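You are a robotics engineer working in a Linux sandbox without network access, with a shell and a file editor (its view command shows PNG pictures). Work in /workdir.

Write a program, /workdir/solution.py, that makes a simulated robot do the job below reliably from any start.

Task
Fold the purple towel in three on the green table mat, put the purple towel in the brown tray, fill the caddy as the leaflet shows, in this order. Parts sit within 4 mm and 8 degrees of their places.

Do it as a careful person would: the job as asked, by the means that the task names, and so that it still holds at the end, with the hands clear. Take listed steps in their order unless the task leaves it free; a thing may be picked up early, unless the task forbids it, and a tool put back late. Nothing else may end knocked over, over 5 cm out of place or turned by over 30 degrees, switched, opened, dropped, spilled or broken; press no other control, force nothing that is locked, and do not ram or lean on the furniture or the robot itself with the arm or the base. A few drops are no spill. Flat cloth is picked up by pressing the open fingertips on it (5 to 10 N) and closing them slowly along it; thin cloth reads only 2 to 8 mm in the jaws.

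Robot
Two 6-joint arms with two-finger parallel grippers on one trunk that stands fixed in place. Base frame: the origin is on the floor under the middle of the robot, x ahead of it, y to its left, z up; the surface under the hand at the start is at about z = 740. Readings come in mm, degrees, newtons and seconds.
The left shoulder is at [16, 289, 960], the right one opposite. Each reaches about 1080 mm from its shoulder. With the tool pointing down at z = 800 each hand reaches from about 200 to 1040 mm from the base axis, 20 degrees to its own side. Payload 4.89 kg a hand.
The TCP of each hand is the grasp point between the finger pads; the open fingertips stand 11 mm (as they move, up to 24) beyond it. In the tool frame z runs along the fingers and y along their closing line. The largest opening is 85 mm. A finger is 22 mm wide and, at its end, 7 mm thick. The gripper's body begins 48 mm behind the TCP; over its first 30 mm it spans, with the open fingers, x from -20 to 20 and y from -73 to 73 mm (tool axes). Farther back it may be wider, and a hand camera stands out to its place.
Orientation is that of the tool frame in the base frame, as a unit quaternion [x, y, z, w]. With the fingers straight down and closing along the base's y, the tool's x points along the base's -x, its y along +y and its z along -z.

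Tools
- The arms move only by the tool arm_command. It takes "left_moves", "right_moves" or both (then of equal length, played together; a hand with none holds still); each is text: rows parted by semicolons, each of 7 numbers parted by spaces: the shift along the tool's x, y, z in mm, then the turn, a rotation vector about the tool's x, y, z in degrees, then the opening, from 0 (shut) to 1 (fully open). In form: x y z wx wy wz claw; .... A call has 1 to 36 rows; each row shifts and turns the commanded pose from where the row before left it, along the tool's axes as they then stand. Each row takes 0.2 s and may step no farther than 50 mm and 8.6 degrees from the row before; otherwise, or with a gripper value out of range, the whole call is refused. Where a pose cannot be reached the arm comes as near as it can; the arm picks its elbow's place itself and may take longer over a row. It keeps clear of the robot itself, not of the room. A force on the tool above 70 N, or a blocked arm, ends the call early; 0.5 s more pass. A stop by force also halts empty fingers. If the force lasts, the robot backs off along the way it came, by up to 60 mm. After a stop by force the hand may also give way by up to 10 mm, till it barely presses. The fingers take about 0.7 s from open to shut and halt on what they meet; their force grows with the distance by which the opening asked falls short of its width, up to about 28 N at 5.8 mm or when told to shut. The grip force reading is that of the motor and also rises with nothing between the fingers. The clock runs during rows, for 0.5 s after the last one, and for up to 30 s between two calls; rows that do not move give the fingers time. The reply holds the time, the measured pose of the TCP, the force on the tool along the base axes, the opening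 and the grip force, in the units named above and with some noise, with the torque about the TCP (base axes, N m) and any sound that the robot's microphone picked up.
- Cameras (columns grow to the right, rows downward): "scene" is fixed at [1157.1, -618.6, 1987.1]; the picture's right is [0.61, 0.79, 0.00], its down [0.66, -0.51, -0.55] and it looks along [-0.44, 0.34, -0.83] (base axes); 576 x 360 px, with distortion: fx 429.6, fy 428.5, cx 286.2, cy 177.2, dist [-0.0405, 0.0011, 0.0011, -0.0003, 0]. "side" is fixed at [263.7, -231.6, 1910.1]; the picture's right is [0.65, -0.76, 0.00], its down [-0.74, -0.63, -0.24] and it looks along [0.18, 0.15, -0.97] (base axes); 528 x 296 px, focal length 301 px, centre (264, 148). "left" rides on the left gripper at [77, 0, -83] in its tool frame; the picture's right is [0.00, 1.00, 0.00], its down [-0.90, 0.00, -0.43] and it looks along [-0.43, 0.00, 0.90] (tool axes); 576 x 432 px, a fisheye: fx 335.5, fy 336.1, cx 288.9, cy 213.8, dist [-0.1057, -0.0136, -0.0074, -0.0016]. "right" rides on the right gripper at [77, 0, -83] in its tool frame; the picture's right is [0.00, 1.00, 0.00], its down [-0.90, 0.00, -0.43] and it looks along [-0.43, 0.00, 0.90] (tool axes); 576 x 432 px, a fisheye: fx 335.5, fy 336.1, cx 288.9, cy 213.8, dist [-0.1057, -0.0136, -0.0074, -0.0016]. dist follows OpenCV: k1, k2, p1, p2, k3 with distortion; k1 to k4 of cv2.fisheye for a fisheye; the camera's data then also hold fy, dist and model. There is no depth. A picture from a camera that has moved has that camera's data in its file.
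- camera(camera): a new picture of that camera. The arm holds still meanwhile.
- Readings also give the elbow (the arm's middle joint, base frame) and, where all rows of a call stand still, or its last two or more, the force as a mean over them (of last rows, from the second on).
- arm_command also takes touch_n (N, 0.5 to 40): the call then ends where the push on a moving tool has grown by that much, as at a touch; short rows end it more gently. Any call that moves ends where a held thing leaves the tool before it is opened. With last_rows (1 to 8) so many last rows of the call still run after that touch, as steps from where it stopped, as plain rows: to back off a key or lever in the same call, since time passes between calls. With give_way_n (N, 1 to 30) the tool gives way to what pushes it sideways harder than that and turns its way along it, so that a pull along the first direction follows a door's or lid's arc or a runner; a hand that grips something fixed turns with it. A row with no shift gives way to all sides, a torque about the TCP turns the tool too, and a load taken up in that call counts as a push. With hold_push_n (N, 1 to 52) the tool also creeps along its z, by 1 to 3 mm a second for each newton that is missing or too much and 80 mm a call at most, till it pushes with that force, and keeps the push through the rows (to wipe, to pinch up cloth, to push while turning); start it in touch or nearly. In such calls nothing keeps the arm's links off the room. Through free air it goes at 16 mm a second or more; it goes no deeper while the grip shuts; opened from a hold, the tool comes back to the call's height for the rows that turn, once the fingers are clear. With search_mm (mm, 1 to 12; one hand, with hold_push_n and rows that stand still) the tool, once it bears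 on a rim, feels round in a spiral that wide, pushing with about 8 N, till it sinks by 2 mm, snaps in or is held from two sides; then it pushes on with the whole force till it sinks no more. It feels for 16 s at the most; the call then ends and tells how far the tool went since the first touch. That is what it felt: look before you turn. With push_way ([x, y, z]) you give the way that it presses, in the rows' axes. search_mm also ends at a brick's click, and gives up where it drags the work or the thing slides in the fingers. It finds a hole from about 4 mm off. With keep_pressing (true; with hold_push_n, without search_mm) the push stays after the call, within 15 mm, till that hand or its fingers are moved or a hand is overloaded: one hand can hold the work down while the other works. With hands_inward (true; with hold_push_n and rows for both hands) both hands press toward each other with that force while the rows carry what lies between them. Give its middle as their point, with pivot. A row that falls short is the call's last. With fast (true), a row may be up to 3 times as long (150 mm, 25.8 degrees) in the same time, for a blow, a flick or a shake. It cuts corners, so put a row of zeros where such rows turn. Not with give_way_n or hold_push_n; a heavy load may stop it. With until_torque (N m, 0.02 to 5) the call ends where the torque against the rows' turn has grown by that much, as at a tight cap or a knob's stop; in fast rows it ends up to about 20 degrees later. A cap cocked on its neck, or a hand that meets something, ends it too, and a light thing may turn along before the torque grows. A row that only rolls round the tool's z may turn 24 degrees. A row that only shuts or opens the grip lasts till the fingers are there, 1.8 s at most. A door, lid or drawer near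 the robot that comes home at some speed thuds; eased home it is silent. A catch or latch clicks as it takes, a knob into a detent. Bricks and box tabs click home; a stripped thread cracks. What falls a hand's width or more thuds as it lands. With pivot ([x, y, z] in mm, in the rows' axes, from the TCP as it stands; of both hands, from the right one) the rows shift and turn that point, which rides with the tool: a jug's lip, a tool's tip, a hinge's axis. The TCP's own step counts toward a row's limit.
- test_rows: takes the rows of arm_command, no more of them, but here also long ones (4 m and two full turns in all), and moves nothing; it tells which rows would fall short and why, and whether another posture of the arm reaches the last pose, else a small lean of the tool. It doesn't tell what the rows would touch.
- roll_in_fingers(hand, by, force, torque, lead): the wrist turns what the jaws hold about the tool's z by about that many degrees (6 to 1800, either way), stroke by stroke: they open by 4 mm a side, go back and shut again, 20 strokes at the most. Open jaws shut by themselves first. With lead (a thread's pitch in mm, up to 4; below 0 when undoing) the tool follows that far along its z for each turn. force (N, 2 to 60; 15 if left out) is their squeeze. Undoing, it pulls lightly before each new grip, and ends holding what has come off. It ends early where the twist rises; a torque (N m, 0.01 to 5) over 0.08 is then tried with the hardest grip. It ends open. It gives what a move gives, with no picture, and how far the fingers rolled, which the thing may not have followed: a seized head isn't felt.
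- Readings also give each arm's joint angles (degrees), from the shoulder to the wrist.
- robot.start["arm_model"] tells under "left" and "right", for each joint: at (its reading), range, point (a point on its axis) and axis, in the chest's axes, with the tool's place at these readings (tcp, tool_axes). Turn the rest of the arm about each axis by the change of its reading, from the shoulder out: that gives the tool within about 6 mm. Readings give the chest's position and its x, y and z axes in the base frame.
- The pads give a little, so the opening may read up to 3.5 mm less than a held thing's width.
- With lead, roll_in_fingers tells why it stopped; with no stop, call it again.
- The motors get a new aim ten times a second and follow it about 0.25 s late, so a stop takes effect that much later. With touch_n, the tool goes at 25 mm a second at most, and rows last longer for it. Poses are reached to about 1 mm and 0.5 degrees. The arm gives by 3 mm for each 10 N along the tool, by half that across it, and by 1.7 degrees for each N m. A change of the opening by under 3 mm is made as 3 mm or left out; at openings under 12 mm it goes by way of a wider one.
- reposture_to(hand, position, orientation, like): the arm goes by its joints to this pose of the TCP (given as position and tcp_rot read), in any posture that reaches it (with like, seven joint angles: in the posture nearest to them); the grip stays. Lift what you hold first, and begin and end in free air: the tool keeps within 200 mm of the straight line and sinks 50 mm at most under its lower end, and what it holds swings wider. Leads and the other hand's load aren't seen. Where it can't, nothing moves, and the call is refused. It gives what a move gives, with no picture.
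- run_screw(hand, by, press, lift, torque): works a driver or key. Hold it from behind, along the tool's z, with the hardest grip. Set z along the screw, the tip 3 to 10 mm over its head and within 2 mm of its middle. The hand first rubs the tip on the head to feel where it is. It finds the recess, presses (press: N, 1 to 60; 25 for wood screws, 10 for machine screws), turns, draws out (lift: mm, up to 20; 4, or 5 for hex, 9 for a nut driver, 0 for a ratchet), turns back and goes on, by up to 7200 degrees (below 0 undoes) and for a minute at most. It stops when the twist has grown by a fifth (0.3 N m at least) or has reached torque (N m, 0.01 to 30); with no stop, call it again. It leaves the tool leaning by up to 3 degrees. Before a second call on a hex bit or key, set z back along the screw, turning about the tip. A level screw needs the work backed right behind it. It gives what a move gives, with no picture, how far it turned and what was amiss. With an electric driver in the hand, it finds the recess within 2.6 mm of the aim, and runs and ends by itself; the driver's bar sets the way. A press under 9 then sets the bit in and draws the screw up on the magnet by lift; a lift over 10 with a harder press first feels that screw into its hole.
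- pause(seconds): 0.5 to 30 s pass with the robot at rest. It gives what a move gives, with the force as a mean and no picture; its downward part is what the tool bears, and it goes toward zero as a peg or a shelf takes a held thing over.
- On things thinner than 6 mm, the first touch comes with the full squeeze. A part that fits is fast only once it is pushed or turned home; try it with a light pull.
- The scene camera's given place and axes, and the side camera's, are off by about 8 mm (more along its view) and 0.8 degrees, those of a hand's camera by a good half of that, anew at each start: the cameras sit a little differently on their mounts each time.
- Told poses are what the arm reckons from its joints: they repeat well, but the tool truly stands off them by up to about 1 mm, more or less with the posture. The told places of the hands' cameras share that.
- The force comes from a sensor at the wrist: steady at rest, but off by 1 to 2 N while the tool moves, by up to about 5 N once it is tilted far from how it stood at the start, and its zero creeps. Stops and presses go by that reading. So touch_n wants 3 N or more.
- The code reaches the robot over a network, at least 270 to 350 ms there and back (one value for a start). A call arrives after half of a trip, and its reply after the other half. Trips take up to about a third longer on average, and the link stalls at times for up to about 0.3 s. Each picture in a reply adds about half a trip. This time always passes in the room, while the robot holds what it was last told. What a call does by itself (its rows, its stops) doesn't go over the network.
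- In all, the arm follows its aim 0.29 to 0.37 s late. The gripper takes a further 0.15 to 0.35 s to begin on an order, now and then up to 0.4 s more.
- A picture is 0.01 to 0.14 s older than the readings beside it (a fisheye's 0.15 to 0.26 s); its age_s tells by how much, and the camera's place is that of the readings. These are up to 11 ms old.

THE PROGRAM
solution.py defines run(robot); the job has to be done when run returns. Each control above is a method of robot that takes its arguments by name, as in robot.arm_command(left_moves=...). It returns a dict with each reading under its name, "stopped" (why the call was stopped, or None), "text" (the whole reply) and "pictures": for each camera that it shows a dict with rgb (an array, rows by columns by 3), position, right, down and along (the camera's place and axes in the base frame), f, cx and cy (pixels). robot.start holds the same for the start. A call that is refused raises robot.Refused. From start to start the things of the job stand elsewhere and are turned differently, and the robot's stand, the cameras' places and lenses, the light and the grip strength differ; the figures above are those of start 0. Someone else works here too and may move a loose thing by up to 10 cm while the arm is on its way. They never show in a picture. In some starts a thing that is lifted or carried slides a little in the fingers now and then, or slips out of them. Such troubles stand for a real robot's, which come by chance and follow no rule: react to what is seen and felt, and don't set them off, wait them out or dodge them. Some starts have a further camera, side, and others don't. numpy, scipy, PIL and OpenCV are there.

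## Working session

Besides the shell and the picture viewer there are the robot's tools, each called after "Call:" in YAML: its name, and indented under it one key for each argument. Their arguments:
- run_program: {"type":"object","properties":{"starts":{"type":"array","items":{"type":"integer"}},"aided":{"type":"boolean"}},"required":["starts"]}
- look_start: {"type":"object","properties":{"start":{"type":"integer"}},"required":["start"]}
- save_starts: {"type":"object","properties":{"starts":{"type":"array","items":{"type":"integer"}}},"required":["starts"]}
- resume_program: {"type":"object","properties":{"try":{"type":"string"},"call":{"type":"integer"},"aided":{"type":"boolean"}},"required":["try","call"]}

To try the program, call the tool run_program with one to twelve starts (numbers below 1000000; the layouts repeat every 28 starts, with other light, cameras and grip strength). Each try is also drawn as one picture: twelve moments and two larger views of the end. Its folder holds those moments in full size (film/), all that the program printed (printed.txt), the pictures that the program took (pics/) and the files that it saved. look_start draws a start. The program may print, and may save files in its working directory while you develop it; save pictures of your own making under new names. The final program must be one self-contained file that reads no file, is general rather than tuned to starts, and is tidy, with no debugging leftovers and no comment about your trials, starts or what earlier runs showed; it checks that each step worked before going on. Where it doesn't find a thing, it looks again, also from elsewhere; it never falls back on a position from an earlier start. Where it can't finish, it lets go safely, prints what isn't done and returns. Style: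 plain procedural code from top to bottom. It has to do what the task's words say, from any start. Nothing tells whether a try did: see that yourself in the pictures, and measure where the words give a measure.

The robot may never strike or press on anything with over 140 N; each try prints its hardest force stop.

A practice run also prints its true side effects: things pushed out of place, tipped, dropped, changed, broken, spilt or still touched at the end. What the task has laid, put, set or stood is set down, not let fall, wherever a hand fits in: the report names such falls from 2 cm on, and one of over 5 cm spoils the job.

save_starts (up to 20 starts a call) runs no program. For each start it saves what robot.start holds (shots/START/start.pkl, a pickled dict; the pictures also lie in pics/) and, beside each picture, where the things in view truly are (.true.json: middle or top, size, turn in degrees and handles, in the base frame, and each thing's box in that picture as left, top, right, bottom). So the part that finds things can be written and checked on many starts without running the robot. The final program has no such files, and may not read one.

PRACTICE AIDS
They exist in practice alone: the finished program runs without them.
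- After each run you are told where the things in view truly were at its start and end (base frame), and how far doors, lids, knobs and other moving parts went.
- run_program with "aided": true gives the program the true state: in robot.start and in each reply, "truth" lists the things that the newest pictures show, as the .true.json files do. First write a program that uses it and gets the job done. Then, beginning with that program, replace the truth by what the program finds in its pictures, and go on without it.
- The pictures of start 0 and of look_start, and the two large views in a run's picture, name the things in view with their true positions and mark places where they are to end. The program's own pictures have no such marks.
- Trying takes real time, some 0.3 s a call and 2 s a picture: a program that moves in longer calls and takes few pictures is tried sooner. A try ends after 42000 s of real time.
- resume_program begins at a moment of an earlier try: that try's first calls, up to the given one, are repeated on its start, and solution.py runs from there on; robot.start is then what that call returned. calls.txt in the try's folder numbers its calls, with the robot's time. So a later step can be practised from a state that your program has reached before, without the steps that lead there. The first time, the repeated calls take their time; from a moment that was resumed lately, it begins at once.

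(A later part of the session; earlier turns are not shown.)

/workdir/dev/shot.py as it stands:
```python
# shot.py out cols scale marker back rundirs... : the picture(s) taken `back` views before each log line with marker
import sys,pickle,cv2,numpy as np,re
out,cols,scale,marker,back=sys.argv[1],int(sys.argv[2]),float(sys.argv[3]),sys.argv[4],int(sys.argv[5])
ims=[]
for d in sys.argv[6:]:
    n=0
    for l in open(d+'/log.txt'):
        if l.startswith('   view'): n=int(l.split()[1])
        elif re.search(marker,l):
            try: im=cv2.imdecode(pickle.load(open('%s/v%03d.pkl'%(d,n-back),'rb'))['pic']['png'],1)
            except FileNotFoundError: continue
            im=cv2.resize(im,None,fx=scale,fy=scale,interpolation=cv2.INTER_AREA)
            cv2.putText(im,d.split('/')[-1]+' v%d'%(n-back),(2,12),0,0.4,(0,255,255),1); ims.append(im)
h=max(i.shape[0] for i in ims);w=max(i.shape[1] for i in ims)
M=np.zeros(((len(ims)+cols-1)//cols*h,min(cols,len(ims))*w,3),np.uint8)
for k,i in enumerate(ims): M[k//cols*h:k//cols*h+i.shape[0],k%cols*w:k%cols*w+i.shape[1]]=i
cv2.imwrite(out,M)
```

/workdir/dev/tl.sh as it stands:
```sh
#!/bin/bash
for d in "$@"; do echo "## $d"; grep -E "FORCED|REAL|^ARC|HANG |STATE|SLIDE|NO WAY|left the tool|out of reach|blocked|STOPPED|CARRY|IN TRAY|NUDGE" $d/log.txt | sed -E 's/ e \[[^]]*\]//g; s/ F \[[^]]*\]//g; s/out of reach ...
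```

Call:
run_program:
  starts: [1,5,13,3,6,14,17,26,20,11,22,27]
  aided: true

```text
start 1: the program ran to its end; ended at 647 s after 215 calls; force stops 0; side effects: none; picture: runs/038_start1/film.png
truly, at the start (base frame, mm): purple towel middle [605.0, -259.0, 743.0], its own corners [[449.0, -482.0, 746.0], [747.0, -486.0, 743.0], [755.0, -44.0, 745.0], [457.0, -41.0, 743.0]], 100% lying open; green table mat top [605.0, -260.0, 740.0], turned -90.0 degrees; tray top [612.0, -629.0, 745.0], turned -99.0 degrees; white soap caddy middle [697.0, 3.0, 759.0], turned -57.0 degrees; slatted drainer middle [459.0, 175.0, 756.0], turned 110.0 degrees; pink soap middle [519.0, 27.0, 757.0], turned 114.0 degrees; small orange bottle middle [527.0, -54.0, 781.0], turned -73.0 degrees; small green bottle middle [580.0, 4.0, 784.0], turned -53.0 degrees; small blue bottle middle [605.0, 146.0, 784.0], turned 93.0 degrees; caddy board middle [601.0, 91.0, 744.0], turned -89.0 degrees; brown tray middle [612.0, -629.0, 754.0], turned -99.0 degrees; green linen box middle [760.0, 270.0, 775.0], turned -90.0 degrees
truly, at the end (base frame, mm): purple towel middle [601.0, -436.0, 751.0], its own corners [[459.0, -338.0, 744.0], [751.0, -362.0, 754.0], [745.0, -442.0, 749.0], [467.0, -481.0, 785.0]], 38% lying open; green table mat top [605.0, -260.0, 740.0], turned -90.0 degrees; tray top [612.0, -629.0, 745.0], turned -99.0 degrees; white soap caddy middle [696.0, 9.0, 759.0], turned -59.0 degrees; slatted drainer middle [459.0, 176.0, 755.0], turned 110.0 degrees; pink soap middle [519.0, 27.0, 757.0], turned 114.0 degrees; small orange bottle middle [576.0, 78.0, 784.0], turned -89.0 degrees; small green bottle middle [580.0, 5.0, 784.0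], turned -53.0 degrees; small blue bottle middle [605.0, 147.0, 784.0], turned 93.0 degrees; brown tray middle [612.0, -629.0, 754.0], turned -99.0 degrees; green linen box middle [760.0, 270.0, 775.0], turned -90.0 degrees
Stopped because the hands do not get to the towel. Not done: fold the towel, put it in the tray, fill the caddy.

start 5: the program ran to its end; ended at 115 s after 48 calls; force stops 0; side effects: none; picture: runs/038_start5/film.png
truly, at the start (base frame, mm): purple towel middle [405.0, -209.0, 743.0], its own corners [[249.0, -433.0, 744.0], [547.0, -436.0, 743.0], [555.0, 6.0, 745.0], [257.0, 9.0, 743.0]], 100% lying open; green table mat top [405.0, -210.0, 740.0], turned -90.0 degrees; tray top [396.0, -591.0, 745.0], turned -82.0 degrees; white soap caddy middle [511.0, 142.0, 759.0], turned -90.0 degrees; slatted drainer middle [268.0, 227.0, 753.0], turned 175.0 degrees; pink soap middle [316.0, 119.0, 757.0], turned -14.0 degrees; small orange bottle middle [419.0, 33.0, 776.0], turned 157.0 degrees; small green bottle middle [338.0, 40.0, 776.0], turned 112.0 degrees; small blue bottle middle [342.0, 222.0, 784.0], turned 63.0 degrees; caddy board middle [419.0, 143.0, 744.0], turned -90.0 degrees; green linen box middle [560.0, 320.0, 775.0], turned -90.0 degrees; leaflet middle [745.0, -185.0, 873.0], turned -105.0 degrees; teal t-shirt middle [740.0, -713.0, 770.0], its own corners (two of the hem, then the upper outer ends) [[686.0, -729.0, 741.0], [699.0, -666.0, 741.0], [722.0, -617.0, 741.0], [785.0, -730.0, 741.0]], the middle of its top edge [728.0, -662.0, 773.0], 21% lying open; brown tray middle [396.0, -591.0, 754.0], turned -82.0 degrees
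truly, at the end (base frame, mm): purple towel middle [412.0, -212.0, 745.0], its own corners [[252.0, -421.0, 744.0], [551.0, -419.0, 743.0], [535.0, 18.0, 743.0], [321.0, -182.0, 755.0]], 84% lying open; green table mat top [405.0, -210.0, 740.0], turned -90.0 degrees; tray top [396.0, -591.0, 745.0], turned -82.0 degrees; white soap caddy middle [511.0, 142.0, 759.0], turned -90.0 degrees; slatted drainer middle [268.0, 227.0, 753.0], turned 175.0 degrees; pink soap middle [316.0, 119.0, 757.0], turned -14.0 degrees; small orange bottle middle [394.0, 169.0, 784.0], turned 156.0 degrees; small green bottle middle [338.0, 40.0, 776.0], turned 112.0 degrees; small blue bottle middle [342.0, 222.0, 784.0], turned 63.0 degrees; brown tray middle [396.0, -591.0, 754.0], turned -82.0 degrees; green linen box middle [560.0, 320.0, 775.0], turned -90.0 degrees; caddy board middle [419.0, 143.0, 744.0], turned -90.0 degrees; leaflet middle [745.0, -185.0, 873.0], turned -105.0 degrees
Stopped because the hands do not get to the towel. Not done: fold the towel, put it in the tray, fill the caddy.

start 13: the program ran to its end; ended at 411 s after 143 calls; force stops 0; side effects: none; picture: runs/038_start13/film.png
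truly, at the start (base frame, mm): purple towel middle [505.0, -209.0, 743.0], its own corners [[349.0, -433.0, 744.0], [647.0, -436.0, 743.0], [655.0, 6.0, 744.0], [357.0, 9.0, 743.0]], 100% lying open; green table mat top [505.0, -210.0, 740.0], turned -90.0 degrees; tray top [509.0, -591.0, 745.0], turned -78.0 degrees; white soap caddy middle [635.0, 137.0, 759.0], turned -2.0 degrees; slatted drainer middle [352.0, 223.0, 756.0], turned 73.0 degrees; pink soap middle [476.0, 61.0, 757.0], turned -98.0 degrees; small orange bottle middle [420.0, -21.0, 781.0], turned 119.0 degrees; small green bottle middle [546.0, -14.0, 757.0], turned 180.0 degrees; small blue bottle middle [328.0, 47.0, 784.0], turned 87.0 degrees; brown tray middle [509.0, -591.0, 754.0], turned -78.0 degrees; caddy board middle [475.0, 139.0, 744.0], turned -88.0 degrees; green linen box middle [660.0, 320.0, 775.0], turned -90.0 degrees; leaflet middle [876.0, -125.0, 873.0], turned -94.0 degrees
truly, at the end (base frame, mm): purple towel middle [502.0, -124.0, 751.0], its own corners [[353.0, -98.0, 760.0], [648.0, -123.0, 760.0], [646.0, -183.0, 752.0], [353.0, -160.0, 765.0]], 31% lying open; green table mat top [505.0, -210.0, 740.0], turned -90.0 degrees; tray top [509.0, -591.0, 745.0], turned -78.0 degrees; white soap caddy middle [635.0, 137.0, 758.0], turned -2.0 degrees; slatted drainer middle [352.0, 223.0, 756.0], turned 73.0 degrees; pink soap middle [476.0, 61.0, 757.0], turned -98.0 degrees; small orange bottle middle [397.0, 85.0, 784.0], turned 133.0 degrees; small green bottle middle [501.0, 153.0, 784.0], turned -162.0 degrees; small blue bottle middle [328.0, 47.0, 784.0], turned 87.0 degrees; brown tray middle [509.0, -591.0, 754.0], turned -78.0 degrees; green linen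 box middle [660.0, 320.0, 775.0], turned -90.0 degrees; caddy board middle [475.0, 139.0, 744.0], turned -88.0 degrees
Done: the towel lies folded in the tray and the caddy is filled.

start 3: the program ran to its end; ended at 558 s after 193 calls; force stops 0; side effects: none; picture: runs/038_start3/film.png
truly, at the start (base frame, mm): purple towel middle [505.0, -259.0, 743.0], its own corners [[349.0, -483.0, 744.0], [647.0, -486.0, 743.0], [655.0, -44.0, 745.0], [357.0, -41.0, 742.0]], 100% lying open; green table mat top [505.0, -260.0, 740.0], turned -90.0 degrees; tray top [499.0, -623.0, 745.0], turned -95.0 degrees; white soap caddy middle [624.0, 20.0, 759.0], turned 58.0 degrees; slatted drainer middle [353.0, 144.0, 756.0], turned -124.0 degrees; pink soap middle [358.0, -66.0, 754.0], turned -165.0 degrees; small orange bottle middle [481.0, 88.0, 784.0], turned -113.0 degrees; small green bottle middle [449.0, -72.0, 781.0], turned -1.0 degrees; small blue bottle middle [450.0, 147.0, 784.0], turned -90.0 degrees; brown tray middle [499.0, -623.0, 754.0], turned -95.0 degrees; caddy board middle [490.0, 85.0, 744.0], turned -90.0 degrees; leaflet middle [866.0, -126.0, 873.0], turned -93.0 degrees; green linen box middle [666.0, 261.0, 775.0], turned -90.0 degrees; teal t-shirt middle [840.0, -763.0, 770.0], its own corners (two of the hem, then the upper outer ends) [[786.0, -779.0, 741.0], [799.0, -716.0, 741.0], [822.0, -667.0, 741.0], [885.0, -780.0, 741.0]], the middle of its top edge [828.0, -712.0, 773.0], 21% lying open
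truly, at the end (base frame, mm): purple towel middle [504.0, -151.0, 750.0], its own corners [[362.0, -63.0, 767.0], [647.0, -82.0, 772.0], [649.0, -212.0, 753.0], [356.0, -201.0, 753.0]], 35% lying open; green table mat top [505.0, -260.0, 740.0], turned -90.0 degrees; tray top [499.0, -623.0, 745.0], turned -95.0 degrees; white soap caddy middle [621.0, 39.0, 759.0], turned 61.0 degrees; slatted drainer middle [353.0, 144.0, 756.0], turned -124.0 degrees; pink soap middle [374.0, 33.0, 757.0], turned -180.0 degrees; small orange bottle middle [481.0, 89.0, 784.0], turned -113.0 degrees; small green bottle middle [451.0, 21.0, 784.0], turned -3.0 degrees; small blue bottle middle [450.0, 148.0, 784.0], turned -90.0 degrees; brown tray middle [499.0, -623.0, 754.0], turned -95.0 degrees; green linen box middle [666.0, 261.0, 775.0], turned -90.0 degrees
Done: the towel lies folded in the tray and the caddy is filled.

start 6: the program ran to its end; ended at 328 s after 130 calls; force stops 0; side effects: none; picture: runs/038_start6/film.png
truly, at the start (base frame, mm): purple towel middle [605.0, -209.0, 743.0], its own corners [[449.0, -433.0, 744.0], [747.0, -436.0, 743.0], [755.0, 6.0, 745.0], [457.0, 9.0, 743.0]], 100% lying open; green table mat top [605.0, -210.0, 740.0], turned -90.0 degrees; tray top [602.0, -614.0, 745.0], turned -103.0 degrees; white soap caddy middle [715.0, 124.0, 759.0], turned 169.0 degrees; slatted drainer middle [529.0, 227.0, 756.0], turned -74.0 degrees; pink soap middle [511.0, 109.0, 757.0], turned 172.0 degrees; small orange bottle middle [596.0, 89.0, 784.0], turned -74.0 degrees; small green bottle middle [632.0, -19.0, 781.0], turned -116.0 degrees; small blue bottle middle [445.0, 50.0, 776.0], turned -146.0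 degrees; caddy board middle [638.0, 141.0, 744.0], turned -91.0 degrees; green linen box middle [733.0, 324.0, 775.0], turned -88.0 degrees; brown tray middle [602.0, -614.0, 754.0], turned -103.0 degrees
truly, at the end (base frame, mm): purple towel middle [605.0, -115.0, 749.0], its own corners [[459.0, -49.0, 765.0], [740.0, -56.0, 774.0], [745.0, -172.0, 751.0], [451.0, -154.0, 748.0]], 36% lying open; green table mat top [605.0, -210.0, 740.0], turned -90.0 degrees; tray top [602.0, -614.0, 745.0], turned -103.0 degrees; white soap caddy middle [715.0, 124.0, 759.0], turned 169.0 degrees; slatted drainer middle [529.0, 227.0, 756.0], turned -74.0 degrees; pink soap middle [511.0, 109.0, 757.0], turned 172.0 degrees; small orange bottle middle [596.0, 89.0, 784.0], turned -74.0 degrees; small green bottle middle [599.0, 155.0, 784.0], turned -149.0 degrees; small blue bottle middle [613.0, 207.0, 784.0], turned -87.0 degrees; brown tray middle [602.0, -614.0, 754.0], turned -103.0 degrees; green linen box middle [733.0, 324.0, 775.0], turned -88.0 degrees
Done: the towel lies folded in the tray and the caddy is filled.

start 14: the program ran to its end; ended at 566 s after 193 calls; force stops 0; side effects: none; picture: runs/038_start14/film.png
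truly, at the start (base frame, mm): purple towel middle [405.0, -159.0, 743.0], its own corners [[249.0, -383.0, 744.0], [547.0, -386.0, 743.0], [555.0, 56.0, 745.0], [257.0, 59.0, 743.0]], 100% lying open; green table mat top [405.0, -160.0, 740.0], turned -90.0 degrees; tray top [423.0, -556.0, 745.0], turned -83.0 degrees; white soap caddy middle [500.0, 182.0, 759.0], turned -92.0 degrees; slatted drainer middle [303.0, 260.0, 756.0], turned 24.0 degrees; pink soap middle [329.0, 117.0, 757.0], turned -121.0 degrees; small orange bottle middle [431.0, 28.0, 781.0], turned -104.0 degrees; small green bottle middle [340.0, 49.0, 781.0], turned -60.0 degrees; small blue bottle middle [397.0, 247.0, 784.0], turned 175.0 degrees; leaflet middle [754.0, -2.0, 873.0], turned -71.0 degrees; caddy board middle [408.0, 184.0, 744.0], turned -92.0 degrees; brown tray middle [423.0, -556.0, 754.0], turned -83.0 degrees; teal t-shirt middle [740.0, -663.0, 770.0], its own corners (two of the hem, then the upper outer ends) [[686.0, -679.0, 741.0], [698.0, -617.0, 741.0], [722.0, -567.0, 741.0], [785.0, -681.0, 741.0]], the middle of its top edge [728.0, -612.0, 773.0], 21% lying open; green linen box middle [560.0, 370.0, 775.0], turned -90.0 degrees
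truly, at the end (base frame, mm): purple towel middle [410.0, -53.0, 751.0], its own corners [[267.0, -56.0, 760.0], [555.0, -17.0, 770.0], [552.0, -94.0, 760.0], [259.0, -116.0, 756.0]], 33% lying open; green table mat top [405.0, -160.0, 740.0], turned -90.0 degrees; tray top [423.0, -556.0, 745.0], turned -83.0 degrees; white soap caddy middle [500.0, 182.0, 759.0], turned -92.0 degrees; slatted drainer middle [303.0, 260.0, 756.0], turned 24.0 degrees; pink soap middle [329.0, 117.0, 757.0], turned -121.0 degrees; small orange bottle middle [382.0, 185.0, 784.0], turned -145.0 degrees; small green bottle middle [290.0, 174.0, 784.0], turned -60.0 degrees; small blue bottle middle [397.0, 247.0, 784.0], turned 175.0 degrees; brown tray middle [423.0, -556.0, 754.0], turned -83.0 degrees; green linen box middle [560.0, 370.0, 775.0], turned -90.0 degrees; caddy board middle [408.0, 184.0, 744.0], turned -92.0 degrees; teal t-shirt middle [740.0, -663.0, 770.0], its own corners (two of the hem, then the upper outer ends) [[686.0, -679.0, 741.0], [698.0, -617.0, 741.0], [722.0, -567.0, 741.0], [785.0, -681.0, 741.0]], the middle of its top edge [728.0, -612.0, 773.0], 21% lying open
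Done: the towel lies folded in the tray and the caddy is filled.

start 17: the program ran to its end; ended at 358 s after 143 calls; force stops 0; side effects: none; picture: runs/038_start17/film.png
truly, at the start (base frame, mm): purple towel middle [555.0, -59.0, 743.0], its own corners [[399.0, -283.0, 744.0], [697.0, -285.0, 746.0], [705.0, 156.0, 745.0], [406.0, 159.0, 743.0]], 100% lying open; green table mat top [555.0, -60.0, 740.0], turned -90.0 degrees; tray top [552.0, -415.0, 745.0], turned -86.0 degrees; white soap caddy middle [667.0, 256.0, 759.0], turned -71.0 degrees; slatted drainer middle [388.0, 290.0, 756.0], turned -68.0 degrees; pink soap middle [455.0, 130.0, 755.0], turned -31.0 degrees; small orange bottle middle [495.0, 301.0, 784.0], turned -54.0 degrees; small green bottle middle [550.0, 154.0, 781.0], turned -134.0 degrees; small blue bottle middle [529.0, 417.0, 753.0], turned -179.0 degrees; caddy board middle [540.0, 285.0, 744.0], turned -90.0 degrees; green linen box middle [711.0, 466.0, 775.0], turned -91.0 degrees; brown tray middle [552.0, -415.0, 754.0], turned -86.0 degrees
truly, at the end (base frame, mm): purple towel middle [563.0, 25.0, 750.0], its own corners [[436.0, 125.0, 743.0], [707.0, 104.0, 774.0], [708.0, -24.0, 750.0], [413.0, -38.0, 748.0]], 37% lying open; green table mat top [555.0, -60.0, 740.0], turned -90.0 degrees; tray top [552.0, -415.0, 745.0], turned -86.0 degrees; white soap caddy middle [667.0, 256.0, 759.0], turned -71.0 degrees; slatted drainer middle [388.0, 290.0, 756.0], turned -68.0 degrees; pink soap middle [438.0, 427.0, 749.0], turned -30.0 degrees; small orange bottle middle [495.0, 301.0, 784.0], turned -54.0 degrees; small green bottle middle [553.0, 220.0, 784.0], turned -134.0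 degrees; small blue bottle middle [529.0, 417.0, 753.0], turned -179.0 degrees; brown tray middle [552.0, -415.0, 754.0], turned -86.0 degrees; caddy board middle [540.0, 285.0, 744.0], turned -90.0 degrees; green linen box middle [711.0, 466.0, 775.0], turned -91.0 degrees; banded pack of pillowcases middle [478.0, -836.0, 967.0], turned 179.0 degrees; banded pack of pillowcases middle [478.0, -836.0, 932.0], turned -178.0 degrees; banded pack of pillowcases middle [477.0, -836.0, 897.0], turned -178.0 degrees
Done: the towel lies folded in the tray and the caddy is filled.

start 26: the program ran to its end; ended at 420 s after 152 calls; force stops 0; side effects: none; picture: runs/038_start26/film.png
truly, at the start (base frame, mm): purple towel middle [455.0, -259.0, 743.0], its own corners [[299.0, -483.0, 744.0], [597.0, -486.0, 743.0], [605.0, -44.0, 745.0], [307.0, -41.0, 743.0]], 100% lying open; green table mat top [455.0, -260.0, 740.0], turned -90.0 degrees; tray top [459.0, -665.0, 745.0], turned -104.0 degrees; white soap caddy middle [557.0, 11.0, 759.0], turned -86.0 degrees; slatted drainer middle [356.0, 166.0, 756.0], turned 17.0 degrees; pink soap middle [351.0, -58.0, 755.0], turned -148.0 degrees; small orange bottle middle [455.0, -47.0, 781.0], turned -158.0 degrees; small green bottle middle [325.0, 10.0, 784.0], turned -95.0 degrees; small blue bottle middle [525.0, 132.0, 784.0], turned 57.0 degrees; caddy board middle [440.0, 85.0, 744.0], turned -90.0 degrees; brown tray middle [459.0, -665.0, 754.0], turned -104.0 degrees
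truly, at the end (base frame, mm): purple towel middle [339.0, -291.0, 756.0], its own corners [[273.0, -409.0, 776.0], [369.0, -383.0, 743.0], [395.0, -383.0, 747.0], [254.0, -209.0, 743.0]], 34% lying open; green table mat top [455.0, -260.0, 740.0], turned -90.0 degrees; tray top [459.0, -665.0, 745.0], turned -104.0 degrees; white soap caddy middle [557.0, 11.0, 759.0], turned -86.0 degrees; slatted drainer middle [356.0, 166.0, 756.0], turned 17.0 degrees; pink soap middle [375.0, 72.0, 757.0], turned 180.0 degrees; small orange bottle middle [439.0, 20.0, 784.0], turned -159.0 degrees; small green bottle middle [325.0, 10.0, 784.0], turned -95.0 degrees; small blue bottle middle [525.0, 132.0, 784.0], turned 57.0 degrees; brown tray middle [459.0, -665.0, 754.0], turned -104.0 degrees; green linen box middle [611.0, 267.0, 775.0], turned -87.0 degrees
Stopped because the hands have no room over the towel. Not done: fold the towel, put it in the tray, fill the caddy.

start 20: the program ran to its end; ended at 358 s after 131 calls; force stops 0; side effects: none; picture: runs/038_start20/film.png
truly, at the start (base frame, mm): purple towel middle [505.0, -209.0, 743.0], its own corners [[349.0, -433.0, 744.0], [647.0, -436.0, 743.0], [655.0, 6.0, 743.0], [357.0, 9.0, 743.0]], 100% lying open; green table mat top [505.0, -210.0, 740.0], turned -90.0 degrees; tray top [524.0, -615.0, 745.0], turned -96.0 degrees; white soap caddy middle [597.0, 36.0, 759.0], turned 174.0 degrees; slatted drainer middle [357.0, 200.0, 756.0], turned 3.0 degrees; pink soap middle [372.0, 80.0, 757.0], turned 0.0 degrees; small orange bottle middle [379.0, -16.0, 781.0], turned 141.0 degrees; small green bottle middle [486.0, 78.0, 784.0], turned -18.0 degrees; small blue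 bottle middle [585.0, 190.0, 784.0], turned 51.0 degrees; caddy board middle [490.0, 135.0, 744.0], turned -90.0 degrees; brown tray middle [524.0, -615.0, 754.0], turned -96.0 degrees; green linen box middle [669.0, 314.0, 775.0], turned -92.0 degrees; leaflet middle [873.0, -125.0, 873.0], turned -77.0 degrees
truly, at the end (base frame, mm): purple towel middle [510.0, -126.0, 749.0], its own corners [[358.0, -67.0, 761.0], [648.0, -55.0, 760.0], [648.0, -179.0, 752.0], [354.0, -175.0, 745.0]], 37% lying open; green table mat top [505.0, -210.0, 740.0], turned -90.0 degrees; tray top [524.0, -615.0, 745.0], turned -96.0 degrees; white soap caddy middle [594.0, 51.0, 759.0], turned -176.0 degrees; slatted drainer middle [357.0, 200.0, 756.0], turned 4.0 degrees; pink soap middle [372.0, 80.0, 757.0], turned 0.0 degrees; small orange bottle middle [450.0, 148.0, 784.0], turned 148.0 degrees; small green bottle middle [486.0, 78.0, 784.0], turned -18.0 degrees; small blue bottle middle [585.0, 190.0, 784.0], turned 51.0 degrees; brown tray middle [524.0, -615.0, 754.0], turned -96.0 degrees; green linen box middle [669.0, 314.0, 775.0], turned -92.0 degrees; caddy board middle [490.0, 135.0, 744.0], turned -90.0 degrees
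Done: the towel lies folded in the tray and the caddy is filled.

start 11: the program ran to its end; ended at 347 s after 117 calls; force stops 0; side effects: none; picture: runs/038_start11/film.png
truly, at the start (base frame, mm): purple towel middle [555.0, -159.0, 743.0], its own corners [[399.0, -383.0, 744.0], [697.0, -386.0, 743.0], [705.0, 56.0, 745.0], [407.0, 59.0, 743.0]], 100% lying open; green table mat top [555.0, -160.0, 740.0], turned -90.0 degrees; tray top [551.0, -565.0, 745.0], turned -80.0 degrees; white soap caddy middle [674.0, 181.0, 759.0], turned 127.0 degrees; slatted drainer middle [380.0, 267.0, 753.0], turned 5.0 degrees; pink soap middle [446.0, 130.0, 757.0], turned -4.0 degrees; small orange bottle middle [539.0, 38.0, 781.0], turned -50.0 degrees; small green bottle middle [558.0, 134.0, 784.0], turned -10.0 degrees; small blue bottle middle [500.0, 247.0, 784.0], turned -90.0 degrees; green linen box middle [714.0, 365.0, 775.0], turned -89.0 degrees; caddy board middle [540.0, 185.0, 744.0], turned -90.0 degrees; brown tray middle [551.0, -565.0, 754.0], turned -80.0 degrees; leaflet middle [896.0, -17.0, 873.0], turned -92.0 degrees
truly, at the end (base frame, mm): purple towel middle [556.0, -37.0, 750.0], its own corners [[393.0, 24.0, 755.0], [669.0, -14.0, 761.0], [713.0, -73.0, 751.0], [420.0, -106.0, 752.0]], 35% lying open; green table mat top [555.0, -160.0, 740.0], turned -90.0 degrees; tray top [551.0, -565.0, 745.0], turned -80.0 degrees; white soap caddy middle [674.0, 181.0, 759.0], turned 127.0 degrees; slatted drainer middle [380.0, 267.0, 753.0], turned 5.0 degrees; pink soap middle [446.0, 130.0, 757.0], turned -4.0 degrees; small orange bottle middle [515.0, 185.0, 784.0], turned -67.0 degrees; small green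 bottle middle [558.0, 134.0, 784.0], turned -10.0 degrees; small blue bottle middle [500.0, 247.0, 784.0], turned -90.0 degrees; brown tray middle [551.0, -565.0, 754.0], turned -80.0 degrees; green linen box middle [714.0, 365.0, 775.0], turned -89.0 degrees; caddy board middle [540.0, 185.0, 744.0], turned -90.0 degrees
Done: the towel lies folded in the tray and the caddy is filled.

start 22: the program ran to its end; ended at 394 s after 144 calls; force stops 0; side effects: none; picture: runs/038_start22/film.png
truly, at the start (base frame, mm): purple towel middle [555.0, -109.0, 743.0], its own corners [[399.0, -333.0, 744.0], [697.0, -336.0, 743.0], [705.0, 106.0, 745.0], [407.0, 109.0, 743.0]], 100% lying open; green table mat top [555.0, -110.0, 740.0], turned -90.0 degrees; tray top [546.0, -528.0, 745.0], turned -95.0 degrees; white soap caddy middle [632.0, 235.0, 759.0], turned -90.0 degrees; slatted drainer middle [421.0, 326.0, 756.0], turned 124.0 degrees; pink soap middle [437.0, 120.0, 756.0], turned 109.0 degrees; small orange bottle middle [524.0, 77.0, 781.0], turned -38.0 degrees; small green bottle middle [521.0, 171.0, 784.0], turned 78.0 degrees; small blue bottle middle [532.0, 263.0, 784.0], turned -118.0 degrees; caddy board middle [540.0, 235.0, 744.0], turned -90.0 degrees; green linen box middle [706.0, 420.0, 775.0], turned -95.0 degrees; brown tray middle [546.0, -528.0, 754.0], turned -95.0 degrees; leaflet middle [917.0, -28.0, 873.0], turned -87.0 degrees
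truly, at the end (base frame, mm): purple towel middle [570.0, -17.0, 750.0], its own corners [[434.0, 82.0, 743.0], [713.0, 59.0, 768.0], [718.0, -52.0, 750.0], [426.0, -82.0, 760.0]], 37% lying open; green table mat top [555.0, -110.0, 740.0], turned -90.0 degrees; tray top [546.0, -528.0, 745.0], turned -95.0 degrees; white soap caddy middle [632.0, 235.0, 759.0], turned -90.0 degrees; slatted drainer middle [421.0, 326.0, 756.0], turned 124.0 degrees; pink soap middle [515.0, 378.0, 749.0], turned 120.0 degrees; small orange bottle middle [462.0, 222.0, 784.0], turned -26.0 degrees; small green bottle middle [521.0, 171.0, 784.0], turned 78.0 degrees; small blue bottle middle [532.0, 263.0, 784.0], turned -118.0 degrees; brown tray middle [546.0, -528.0, 754.0], turned -95.0 degrees; caddy board middle [540.0, 235.0, 744.0], turned -90.0 degrees; green linen box middle [706.0, 420.0, 775.0], turned -95.0 degrees; banded pack of pillowcases middle [478.0, -886.0, 967.0], turned 179.0 degrees; banded pack of pillowcases middle [478.0, -886.0, 932.0], turned -178.0 degrees; banded pack of pillowcases middle [477.0, -886.0, 897.0], turned -178.0 degrees
Done: the towel lies folded in the tray and the caddy is filled.

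start 27: the program ran to its end; ended at 353 s after 126 calls; force stops 0; side effects: none; picture: runs/038_start27/film.png
truly, at the start (base frame, mm): purple towel middle [405.0, -109.0, 743.0], its own corners [[249.0, -333.0, 744.0], [547.0, -336.0, 743.0], [555.0, 106.0, 745.0], [257.0, 109.0, 743.0]], 100% lying open; green table mat top [405.0, -110.0, 740.0], turned -90.0 degrees; tray top [401.0, -477.0, 745.0], turned -89.0 degrees; white soap caddy middle [490.0, 191.0, 759.0], turned -141.0 degrees; slatted drainer middle [256.0, 280.0, 756.0], turned -122.0 degrees; pink soap middle [341.0, 240.0, 757.0], turned 100.0 degrees; small orange bottle middle [329.0, 89.0, 781.0], turned 148.0 degrees; small green bottle middle [361.0, 162.0, 784.0], turned -72.0 degrees; small blue bottle middle [350.0, 297.0, 784.0], turned -90.0 degrees; leaflet middle [761.0, 71.0, 873.0], turned -72.0 degrees; green linen box middle [547.0, 424.0, 775.0], turned -88.0 degrees; caddy board middle [390.0, 235.0, 744.0], turned -90.0 degrees; brown tray middle [401.0, -477.0, 754.0], turned -89.0 degrees; teal t-shirt middle [740.0, -613.0, 770.0], its own corners (two of the hem, then the upper outer ends) [[686.0, -629.0, 741.0], [698.0, -567.0, 741.0], [722.0, -517.0, 741.0], [785.0, -631.0, 741.0]], the middle of its top edge [728.0, -562.0, 773.0], 21% lying open
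truly, at the end (base frame, mm): purple towel middle [401.0, -24.0, 749.0], its own corners [[244.0, 47.0, 762.0], [533.0, 58.0, 768.0], [550.0, -76.0, 750.0], [258.0, -81.0, 749.0]], 36% lying open; green table mat top [405.0, -110.0, 740.0], turned -90.0 degrees; tray top [401.0, -477.0, 745.0], turned -89.0 degrees; white soap caddy middle [490.0, 191.0, 759.0], turned -141.0 degrees; slatted drainer middle [256.0, 280.0, 756.0], turned -122.0 degrees; pink soap middle [341.0, 240.0, 757.0], turned 100.0 degrees; small orange bottle middle [287.0, 170.0, 784.0], turned 163.0 degrees; small green bottle middle [361.0, 162.0, 784.0], turned -72.0 degrees; small blue bottle middle [350.0, 297.0, 784.0], turned -90.0 degrees; brown tray middle [401.0, -477.0, 754.0], turned -89.0 degrees; green linen box middle [547.0, 424.0, 775.0], turned -88.0 degrees; caddy board middle [390.0, 235.0, 744.0], turned -90.0 degrees; teal t-shirt middle [740.0, -613.0, 770.0], its own corners (two of the hem, then the upper outer ends) [[686.0, -629.0, 741.0], [698.0, -567.0, 741.0], [722.0, -517.0, 741.0], [785.0, -631.0, 741.0]], the middle of its top edge [728.0, -562.0, 773.0], 21% lying open; banded pack of pillowcases middle [328.0, -886.0, 967.0], turned 179.0 degrees; banded pack of pillowcases middle [328.0, -886.0, 932.0], turned -178.0 degrees
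Done: the towel lies folded in the tray and the caddy is filled.
```

```bash
cd /workdir && dev/tl.sh runs/038_start{1,5,26,13,3,14,17,20} | sed -E 's/\.[0-9]+//g'; python3 dev/shot.py /tmp/a.png 7 0.38 'TOWEL seen' 0 runs/038_start{1,5,26,3}
```

```text
## runs/038_start1
STATE 3 452 253 249 235|SLIDE -1 53 [-123. -116]|ARC 1 10 [-101 -104]|FORCED SLIP 1 10 right|STATE 3 413 176 246 235|SLIDE 1 113 [273 152]|SLIDE 1 43 [195 83]|HANG -1 454 [-10, 10, 5, 0, 0, 0, -5, -25]| t=207 l [ 479 -342 805. ] w 4 r [ 733. -326 804] w 0 stopped in row 4 (right hand)|STATE 3 425 175 239 235|SLIDE 1 223 [279 164]|SLIDE 1 33 [111 -36]|HANG -1 454 [-15, 10, 5, 0, 0, 0, -5, -25]|STATE 3 458 251 270 235|ARC 1 10 [-102 -104]|STATE 2 301 244 258 235|SLIDE 1 123 [217 226]|ARC -1 -30 [123 123]|FORCED SLIP -1 7 right|STATE 2 286 255 179 235| t=483 l [ 480 -130 771] w 11 r [ 736 -134 771] w 13 {'hold_push_n': 7} stopped in row 10 (right hand)|HANG 1 303 [0, -20, -20, 0, 0, 0, 0, 0]|STATE 2 291 245 257 235|ARC -1 -30 [114 116]|STATE 2 185 248 259 235|HANG -1 454 [-10, 10, 5, 0, 0, 0, -5, -25]|STATE 3 194 252 258 235|SLIDE 1 153 [204 199]|NO WAY {'left': (array([ 475, -386, 875. ]), array([ 0., 0., -1.]), array([ 439, 462. , 1000. ])), 'right': (array([ 732. , -398, 875. ]), arr|NO WAY {'left': (array([ 475, -386, 875. ]), array([ 0., 0., -1.]), array([ 439, 462. , 1000. ])), 'right': (array([ 732. , -398, 875. ]), arr|STOPPED the hands do not get to the towel|
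## runs/038_start5
STATE 3 451 254 251 236|ARC 1 20 [-103 -104]|FORCED SLIP 1 12 left|STATE 3 434 148 253 236|SLIDE 1 63 [ 94. 234.]| t=97 l [ 283. -164. 874] w 34 r [525 -31 874. ] w 34 the arm was blocked or fell short ['left hand out of reach, approached as far as the| t=108 l [ 279 -171 873] w 34 r [529 -33 876] w 33 the arm was blocked or fell short ['right hand out of reach, approached as far as|STOPPED the hands do not get to the towel|
## runs/038_start26
STATE 3 450 249 248 234|SLIDE -1 43 [-127. -118]|ARC 1 25 [-100 -103]|FORCED SLIP 1 10 right|STATE 3 402 183 251 234|SLIDE 1 118 [251 148]|HANG -1 451 [0, 0, 0, 0, 0, 0, -5, -10]|STATE 3 456 248 245 234|ARC 1 25 [-102 -103]|STATE 2 290 251 252 234|SLIDE 1 123 [221 220]|ARC -1 -30 [117. 120.]|FORCED SLIP -1 9 right|STATE 2 285 248 163 234|HANG 1 301 [0, -25, -25, 0, 0, 0, 0, 0]| t=393 l [ 323 -399 1057] w 3 r [ 578 -404 1056] w 0 stopped in row 26 (right hand)|STATE 2 277 87 146 234|STOPPED the hands have no room over the towel|
## runs/038_start13
STATE 3 449 253 253 236|ARC 1 30 [-102 -104]|FORCED SLIP 1 12 left|STATE 3 432 153 252 236|HANG -1 453 [0, 0, 0, 0, 0, 0, 0, 0]|STATE 3 448 255 236 236|ARC 1 30 [-103 -104]|STATE 2 299 252 251 236|SLIDE 1 33 [131 135]|ARC -1 -30 [124 127]|FORCED SLIP -1 11 right|STATE 2 297 253 149 236|HANG 1 302 [0, -10, -10, 0, 0, 0, 0, 0]|STATE 2 281 251 253 236|ARC -1 -30 [109 115]|
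## runs/038_start3
STATE 3 449 247 251 236|SLIDE -1 48 [-141 -137]|ARC 1 20 [-102 -104]|FORCED SLIP 1 7 left|STATE 3 434 173 246 236|SLIDE 1 63 [105 189]|SLIDE 1 28 [115 133]|HANG -1 453 [0, 0, 0, 0, 0, 0, 0, -10]|STATE 3 450 252 255 236|SLIDE -1 28 [-129 -130]|ARC 1 20 [-103 -104]|STATE 2 292 249 251 236|SLIDE 1 88 [187. 185]|ARC -1 -30 [119 120]|FORCED SLIP -1 13 left|STATE 2 298 251 138 236|HANG 1 302 [0, -20, -20, 0, 0, 0, 0, 0]|STATE 2 286 246 252 236|ARC -1 -30 [117 116]|
## runs/038_start14
STATE 3 451 251 252 236|ARC 1 30 [-102 -104]|FORCED SLIP 1 11 right|STATE 3 424 170 252 236|SLIDE 1 23 [189 58]| t=181 l [ 273 -337 768] w 8 r [ 527 -325 768] w 9 {'hold_push_n': 7} stopped in row 11 (right hand)| t=213 l [ 273 -341. 768] w 16 r [ 524 -333 767] w 17 {'hold_push_n': 8} stopped in row 9 (right hand)| t=244 l [ 275 -344 768] w 19 r [ 524 -339 767] w 14 {'hold_push_n': 8} stopped in row 10 (left hand)| t=277 l [ 275 -350 768] w 11 r [ 524 -344 767] w 13 {'hold_push_n': 9} stopped in row 10 (right hand)|HANG -1 453 [0, 0, 0, 0, 0, 0, 0, -5]|STATE 3 451 255 251 236|ARC 1 25 [-104 -104]|STATE 2 295 248 255 236|SLIDE 1 43 [138 143]|ARC -1 -30 [120 123]|FORCED SLIP -1 10 right|STATE 2 277 254 172 236|HANG 1 302 [0, 0, 0, 0, 0, 0, 0, 0]|STATE 2 288 254 247 236|ARC -1 -30 [111. 116.]|
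## runs/038_start17
STATE 3 448 245 251 233|ARC 1 30 [ -99 -102]|FORCED SLIP 1 8 left| t=105 l [431 77 835] w 4 r [682 75 834] w 0 stopped in row 6 (right hand)|REAL SLIP|STATE 3 438 230 253 233|HANG -1 449 [0, 25, 25, 0, 0, 0, 0, 0]| t=147 l [ 420 -226 805] w 0 r [ 674 -233 805] w 4 stopped in row 4 (left hand)|STATE 3 444 241 252 233|ARC 1 30 [-102 -100]|STATE 2 291 247 253 233|SLIDE 1 48 [146 137]|ARC -1 -30 [120 122]|FORCED SLIP -1 7 left|STATE 2 281 251 182 233|HANG 1 299 [0, 0, 0, 0, 0, 0, 0, 0]|STATE 2 294 250 235 233|ARC -1 -30 [108 121]|
## runs/038_start20
STATE 3 451 243 249 236|SLIDE -1 43 [-182 -174]|SLIDE -1 28 [-143. -136]|ARC 1 25 [-102. -104]|FORCED SLIP 1 7 right| t=137 l [374 -95 801] w 3 r [629 -97 802] w 0 stopped in row 3 (right hand)|REAL SLIP|STATE 3 440 241 247 236|ARC 1 30 [-100 -104]|STATE 2 292 250 252 236|SLIDE 1 73 [171. 173.]|ARC -1 -30 [121 123]|FORCED SLIP -1 8 right|STATE 2 288 253 165 236|HANG 1 302 [0, -10, -10, 0, 0, 0, 0, 0]|STATE 2 291 244 252 236|ARC -1 -30 [120 114]|
```

View /tmp/a.png

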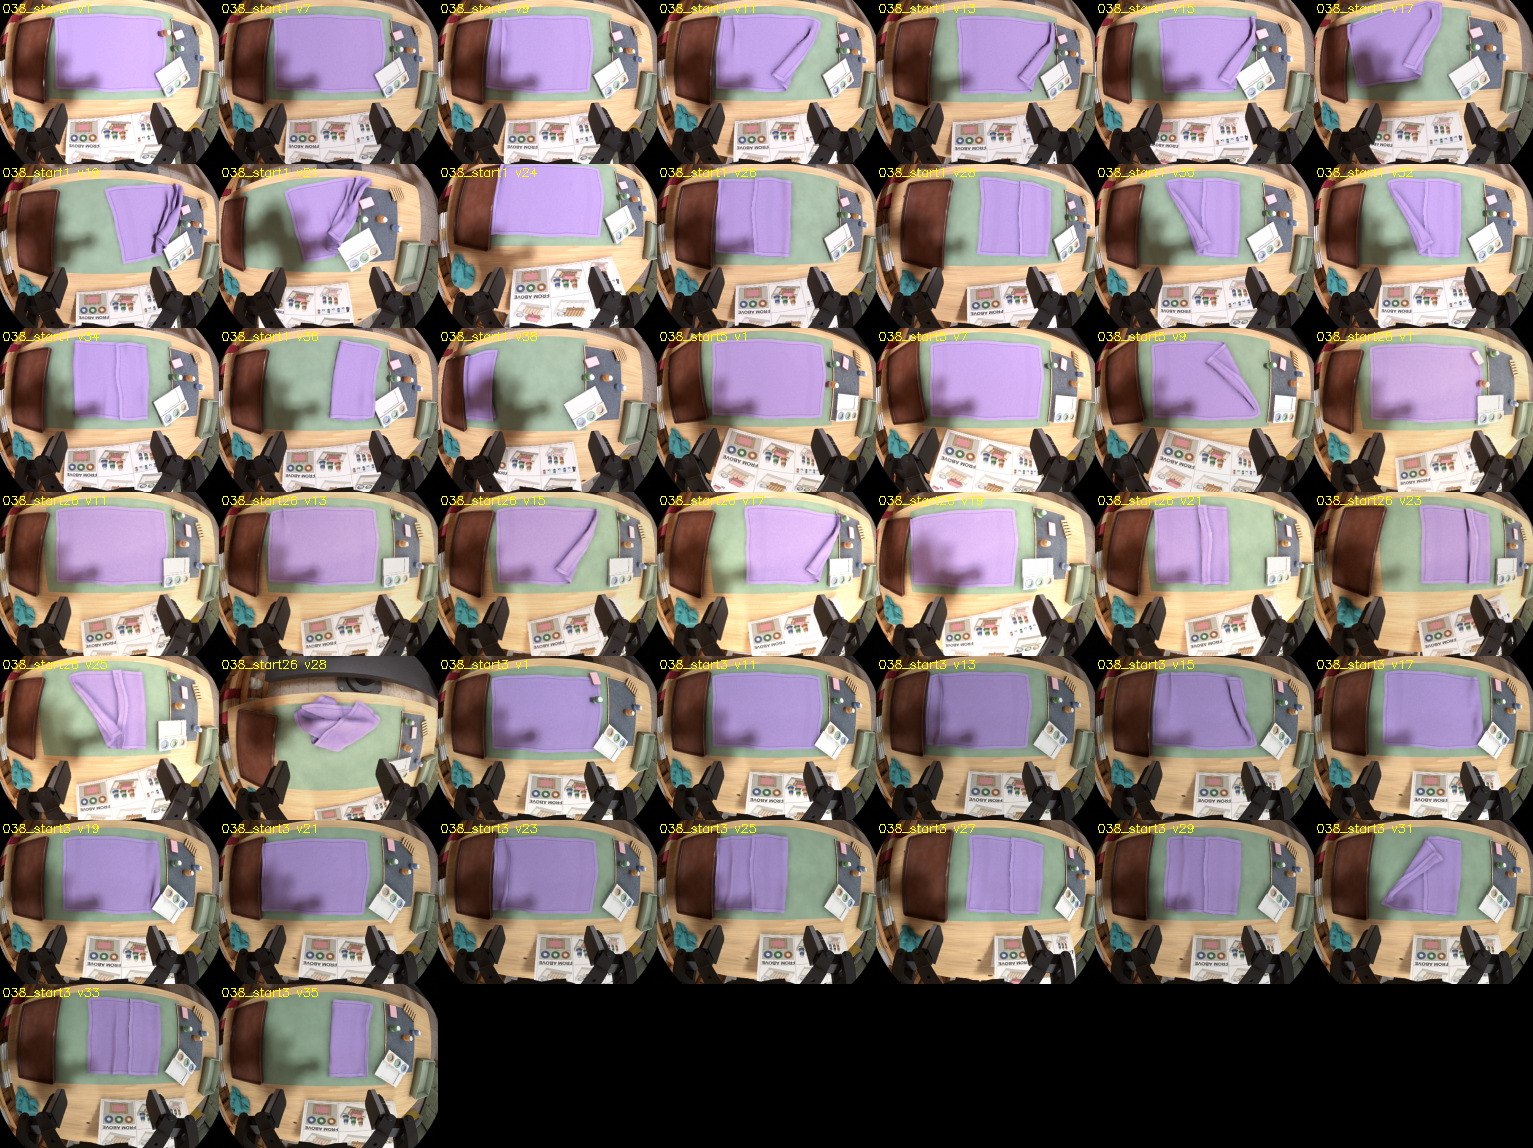

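```bash
cd /workdir && grep -h "hold_push_n.*stopped" runs/03[58]_*/log.txt | sed -E 's/ e \[[^]]*\]//g; s/  +/ /g' | cut -c1-260; cat dev/track.py | head -20; python3 dev/track.py "white soap caddy" runs/038_start{1,3,20}; dev/tl.sh runs/038_start{6,11,22,27} | sed -E 's/\.[0-9]+//g'; for d in runs/038_start{13,3,14,17,20,6}; do grep -A14 "HANG 1" $d/log.txt | grep "TOWEL true" | head -1 | cut -c1-170; done
```

```text
 t=615.8 l [639.6 173.1 809.2] F [0.5 0.2 0.2] w 26.0 {'hold_push_n': 6, 'search_mm': 4, 'push_way': [np.float64(-0.0003826665962382257), np.float64(-1.0841490770548218e-14), np.float64(0.9999999267831355)]} stopped in row 3 (left hand): it sank and bears agai
 t=165.2 l [ 266.5 -350.4 769.2] F [0.4 0. 2.4] w 8.1 r [ 523.4 -349.7 768.2] F [-0.8 -0.1 2.4] w 9.2 {'hold_push_n': 7.0} stopped in row 11 (right hand): the held thing left the tool; the commanded pose is now th 
 t=196.3 l [ 268.4 -352.8 768.1] F [-0.1 -0.2 2.5] w 19.6 r [ 521. -351.8 767.7] F [-0.1 0. 2.1] w 21.3 {'hold_push_n': 7.5} stopped in row 9 (left hand): the held thing left the tool; the commanded pose is now the 
 t=483.5 l [ 480.3 -130.2 771.6] F [0.4 1.2 3.5] w 11.6 r [ 736.8 -134.6 771.5] F [-1.4 -0.1 2.7] w 13.2 {'hold_push_n': 7.0} stopped in row 10 (right hand): the held thing left the tool; the commanded pose is now th 
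 t=181.5 l [ 273.5 -337.6 768.2] F [-0.2 -0.6 2.7] w 8.4 r [ 527.6 -325.5 768.3] F [-0.1 -0.7 2.1] w 9.2 {'hold_push_n': 7.5} stopped in row 11 (right hand): the held thing left the tool; the commanded pose is now th 
 t=213.3 l [ 273.6 -341. 768.5] F [0.4 0.3 2.4] w 16.5 r [ 524.2 -333.3 767.9] F [-0.2 -0.1 2.4] w 17.1 {'hold_push_n': 8.0} stopped in row 9 (right hand): the held thing left the tool; the commanded pose is now the 
 t=244.4 l [ 275.9 -344.8 768.4] F [-0.2 -0.8 2.5] w 19.3 r [ 524.5 -339.9 767.9] F [0.2 0.1 2.9] w 14.3 {'hold_push_n': 8.5} stopped in row 10 (left hand): the held thing left the tool; the commanded pose is now the 
 t=277.1 l [ 275.6 -350.5 768.3] F [0.4 0.3 2.4] w 11.2 r [ 524.7 -344.4 767.8] F [-1.2 -0.4 2.3] w 13.2 {'hold_push_n': 9.0} stopped in row 10 (right hand): the held thing left the tool; the commanded pose is now th 
import sys,glob,pickle,numpy as np
name=sys.argv[1]
for d in sys.argv[2:]:
    last=None; print('##',d)
    for f in sorted(glob.glob(d+'/v*.pkl')):
        t=pickle.load(open(f,'rb'))['truth'].get(name)
        if t:
            c=np.r_[t['centre'],t.get('yaw',0),t.get('tilt',0)]
            if last is None or abs(c-last).max()>2.5: print(f[-8:],c); last=c
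## runs/038_start1
v001.pkl [697.   3. 759. -57.   0.]
v019.pkl [696.   6. 759. -59.   0.]
v036.pkl [696.   9. 759. -59.   0.]
## runs/038_start3
v001.pkl [624.  20. 759.  58.   0.]
v035.pkl [621.  39. 759.  61.   0.]
## runs/038_start20
v001.pkl [597.  36. 759. 174.   3.]
v009.pkl [597.  36. 758. 174.   6.]
v023.pkl [ 594.   51.  759. -176.    0.]
## runs/038_start6
STATE 3 449 251 251 235|ARC 1 30 [-102 -104]|FORCED SLIP 1 9 right| t=106 l [479. -25 801] w 3 r [733 -28 801] w 0 stopped in row 3 (right hand)|REAL SLIP|STATE 3 443 242 256 235|ARC 1 30 [-100 -104]|STATE 2 302 256 254 235|SLIDE 1 23 [127 127]|ARC -1 -30 [126 125]|FORCED SLIP -1 9 right|STATE 2 292 253 156 235|HANG 1 302 [0, -10, -10, 0, 0, 0, 0, 0]|STATE 2 291 252 251 235|ARC -1 -30 [119 119]|
## runs/038_start11
STATE 3 451 252 251 235|ARC 1 30 [-100 -103]|FORCED SLIP 1 13 left| t=82 l [425 34 782] w 0 r [682. 32 783] w 0 stopped in row 13 (right hand)|STATE 3 413 170 255 235|HANG -1 451 [0, 10, 10, 0, 0, 0, 0, 0]|STATE 3 443 250 250 235|ARC 1 30 [-101 -103]|STATE 2 297 248 251 235|ARC -1 -30 [123 122]|FORCED SLIP -1 8 right|STATE 2 288 244 167 235|HANG 1 300 [0, 0, 0, 0, 0, 0, 0, 0]|STATE 2 297 253 243 235|ARC -1 -30 [121 111]|
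## runs/038_start22
STATE 3 451 251 250 237|ARC 1 30 [-103 -102]|FORCED SLIP 1 12 left|STATE 3 441 134 247 237|HANG -1 452 [0, 20, 15, 0, 0, 0, 0, 0]|STATE 3 445 249 247 237|ARC 1 30 [-101 -103]|STATE 2 300 254 251 237|ARC -1 -30 [123 121]|FORCED SLIP -1 13 right|STATE 2 287 252 156 237|HANG 1 301 [0, 0, 0, 0, 0, 0, 0, 0]|STATE 2 298 250 242 237|ARC -1 -30 [114. 123.]|
## runs/038_start27
STATE 3 450 251 246 235|ARC 1 30 [-102 -104]|FORCED SLIP 1 13 left| t=81 l [275 80 784] w 0 r [530 79 784] w 0 stopped in row 13 (right hand)|STATE 3 418 150 254 235|HANG -1 454 [0, 0, 0, 0, 0, 0, 0, 0]|STATE 3 455 248 242 235|ARC 1 30 [-101 -104]|STATE 2 288 251 249 235|SLIDE 1 28 [124 123]|ARC -1 -30 [119 118]|FORCED SLIP -1 9 right|STATE 2 286 254 160 235|HANG 1 302 [0, 0, 0, 0, 0, 0, 0, 0]|STATE 2 296 248 246 235|ARC -1 -15 [122. 115.]|
TOWEL true [[352, -290, 745], [646, -318, 743], [646, -182, 752], [356, -174, 761]] hull [[348, -320], [645, -334], [651, -60], [363, -58]] 761.0 0.64
TOWEL true [[350, -377, 743], [647, -380, 743], [647, -224, 752], [356, -219, 752]] hull [[350, -377], [647, -380], [651, -101], [364, -93]] 759.0 0.66
TOWEL true [[270, -250, 743], [558, -279, 743], [546, -129, 751], [254, -122, 752]] hull [[263, -1], [263, -262], [558, -279], [552, 2]] 763.0 0.66
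TOWEL true [[432, -145, 746], [719, -201, 743], [707, -29, 751], [412, -33, 748]] hull [[420, 87], [424, -174], [719, -201], [704, 89]] 765.0 0.66
TOWEL true [[376, -353, 743], [669, -329, 743], [648, -178, 751], [355, -180, 745]] hull [[366, -62], [376, -353], [669, -329], [652, -51]] 758.0 0.67
TOWEL true [[446, -331, 743], [742, -336, 743], [744, -173, 754], [454, -165, 747]] hull [[446, -331], [742, -336], [754, -52], [468, -47]] 760.0 0.67
```

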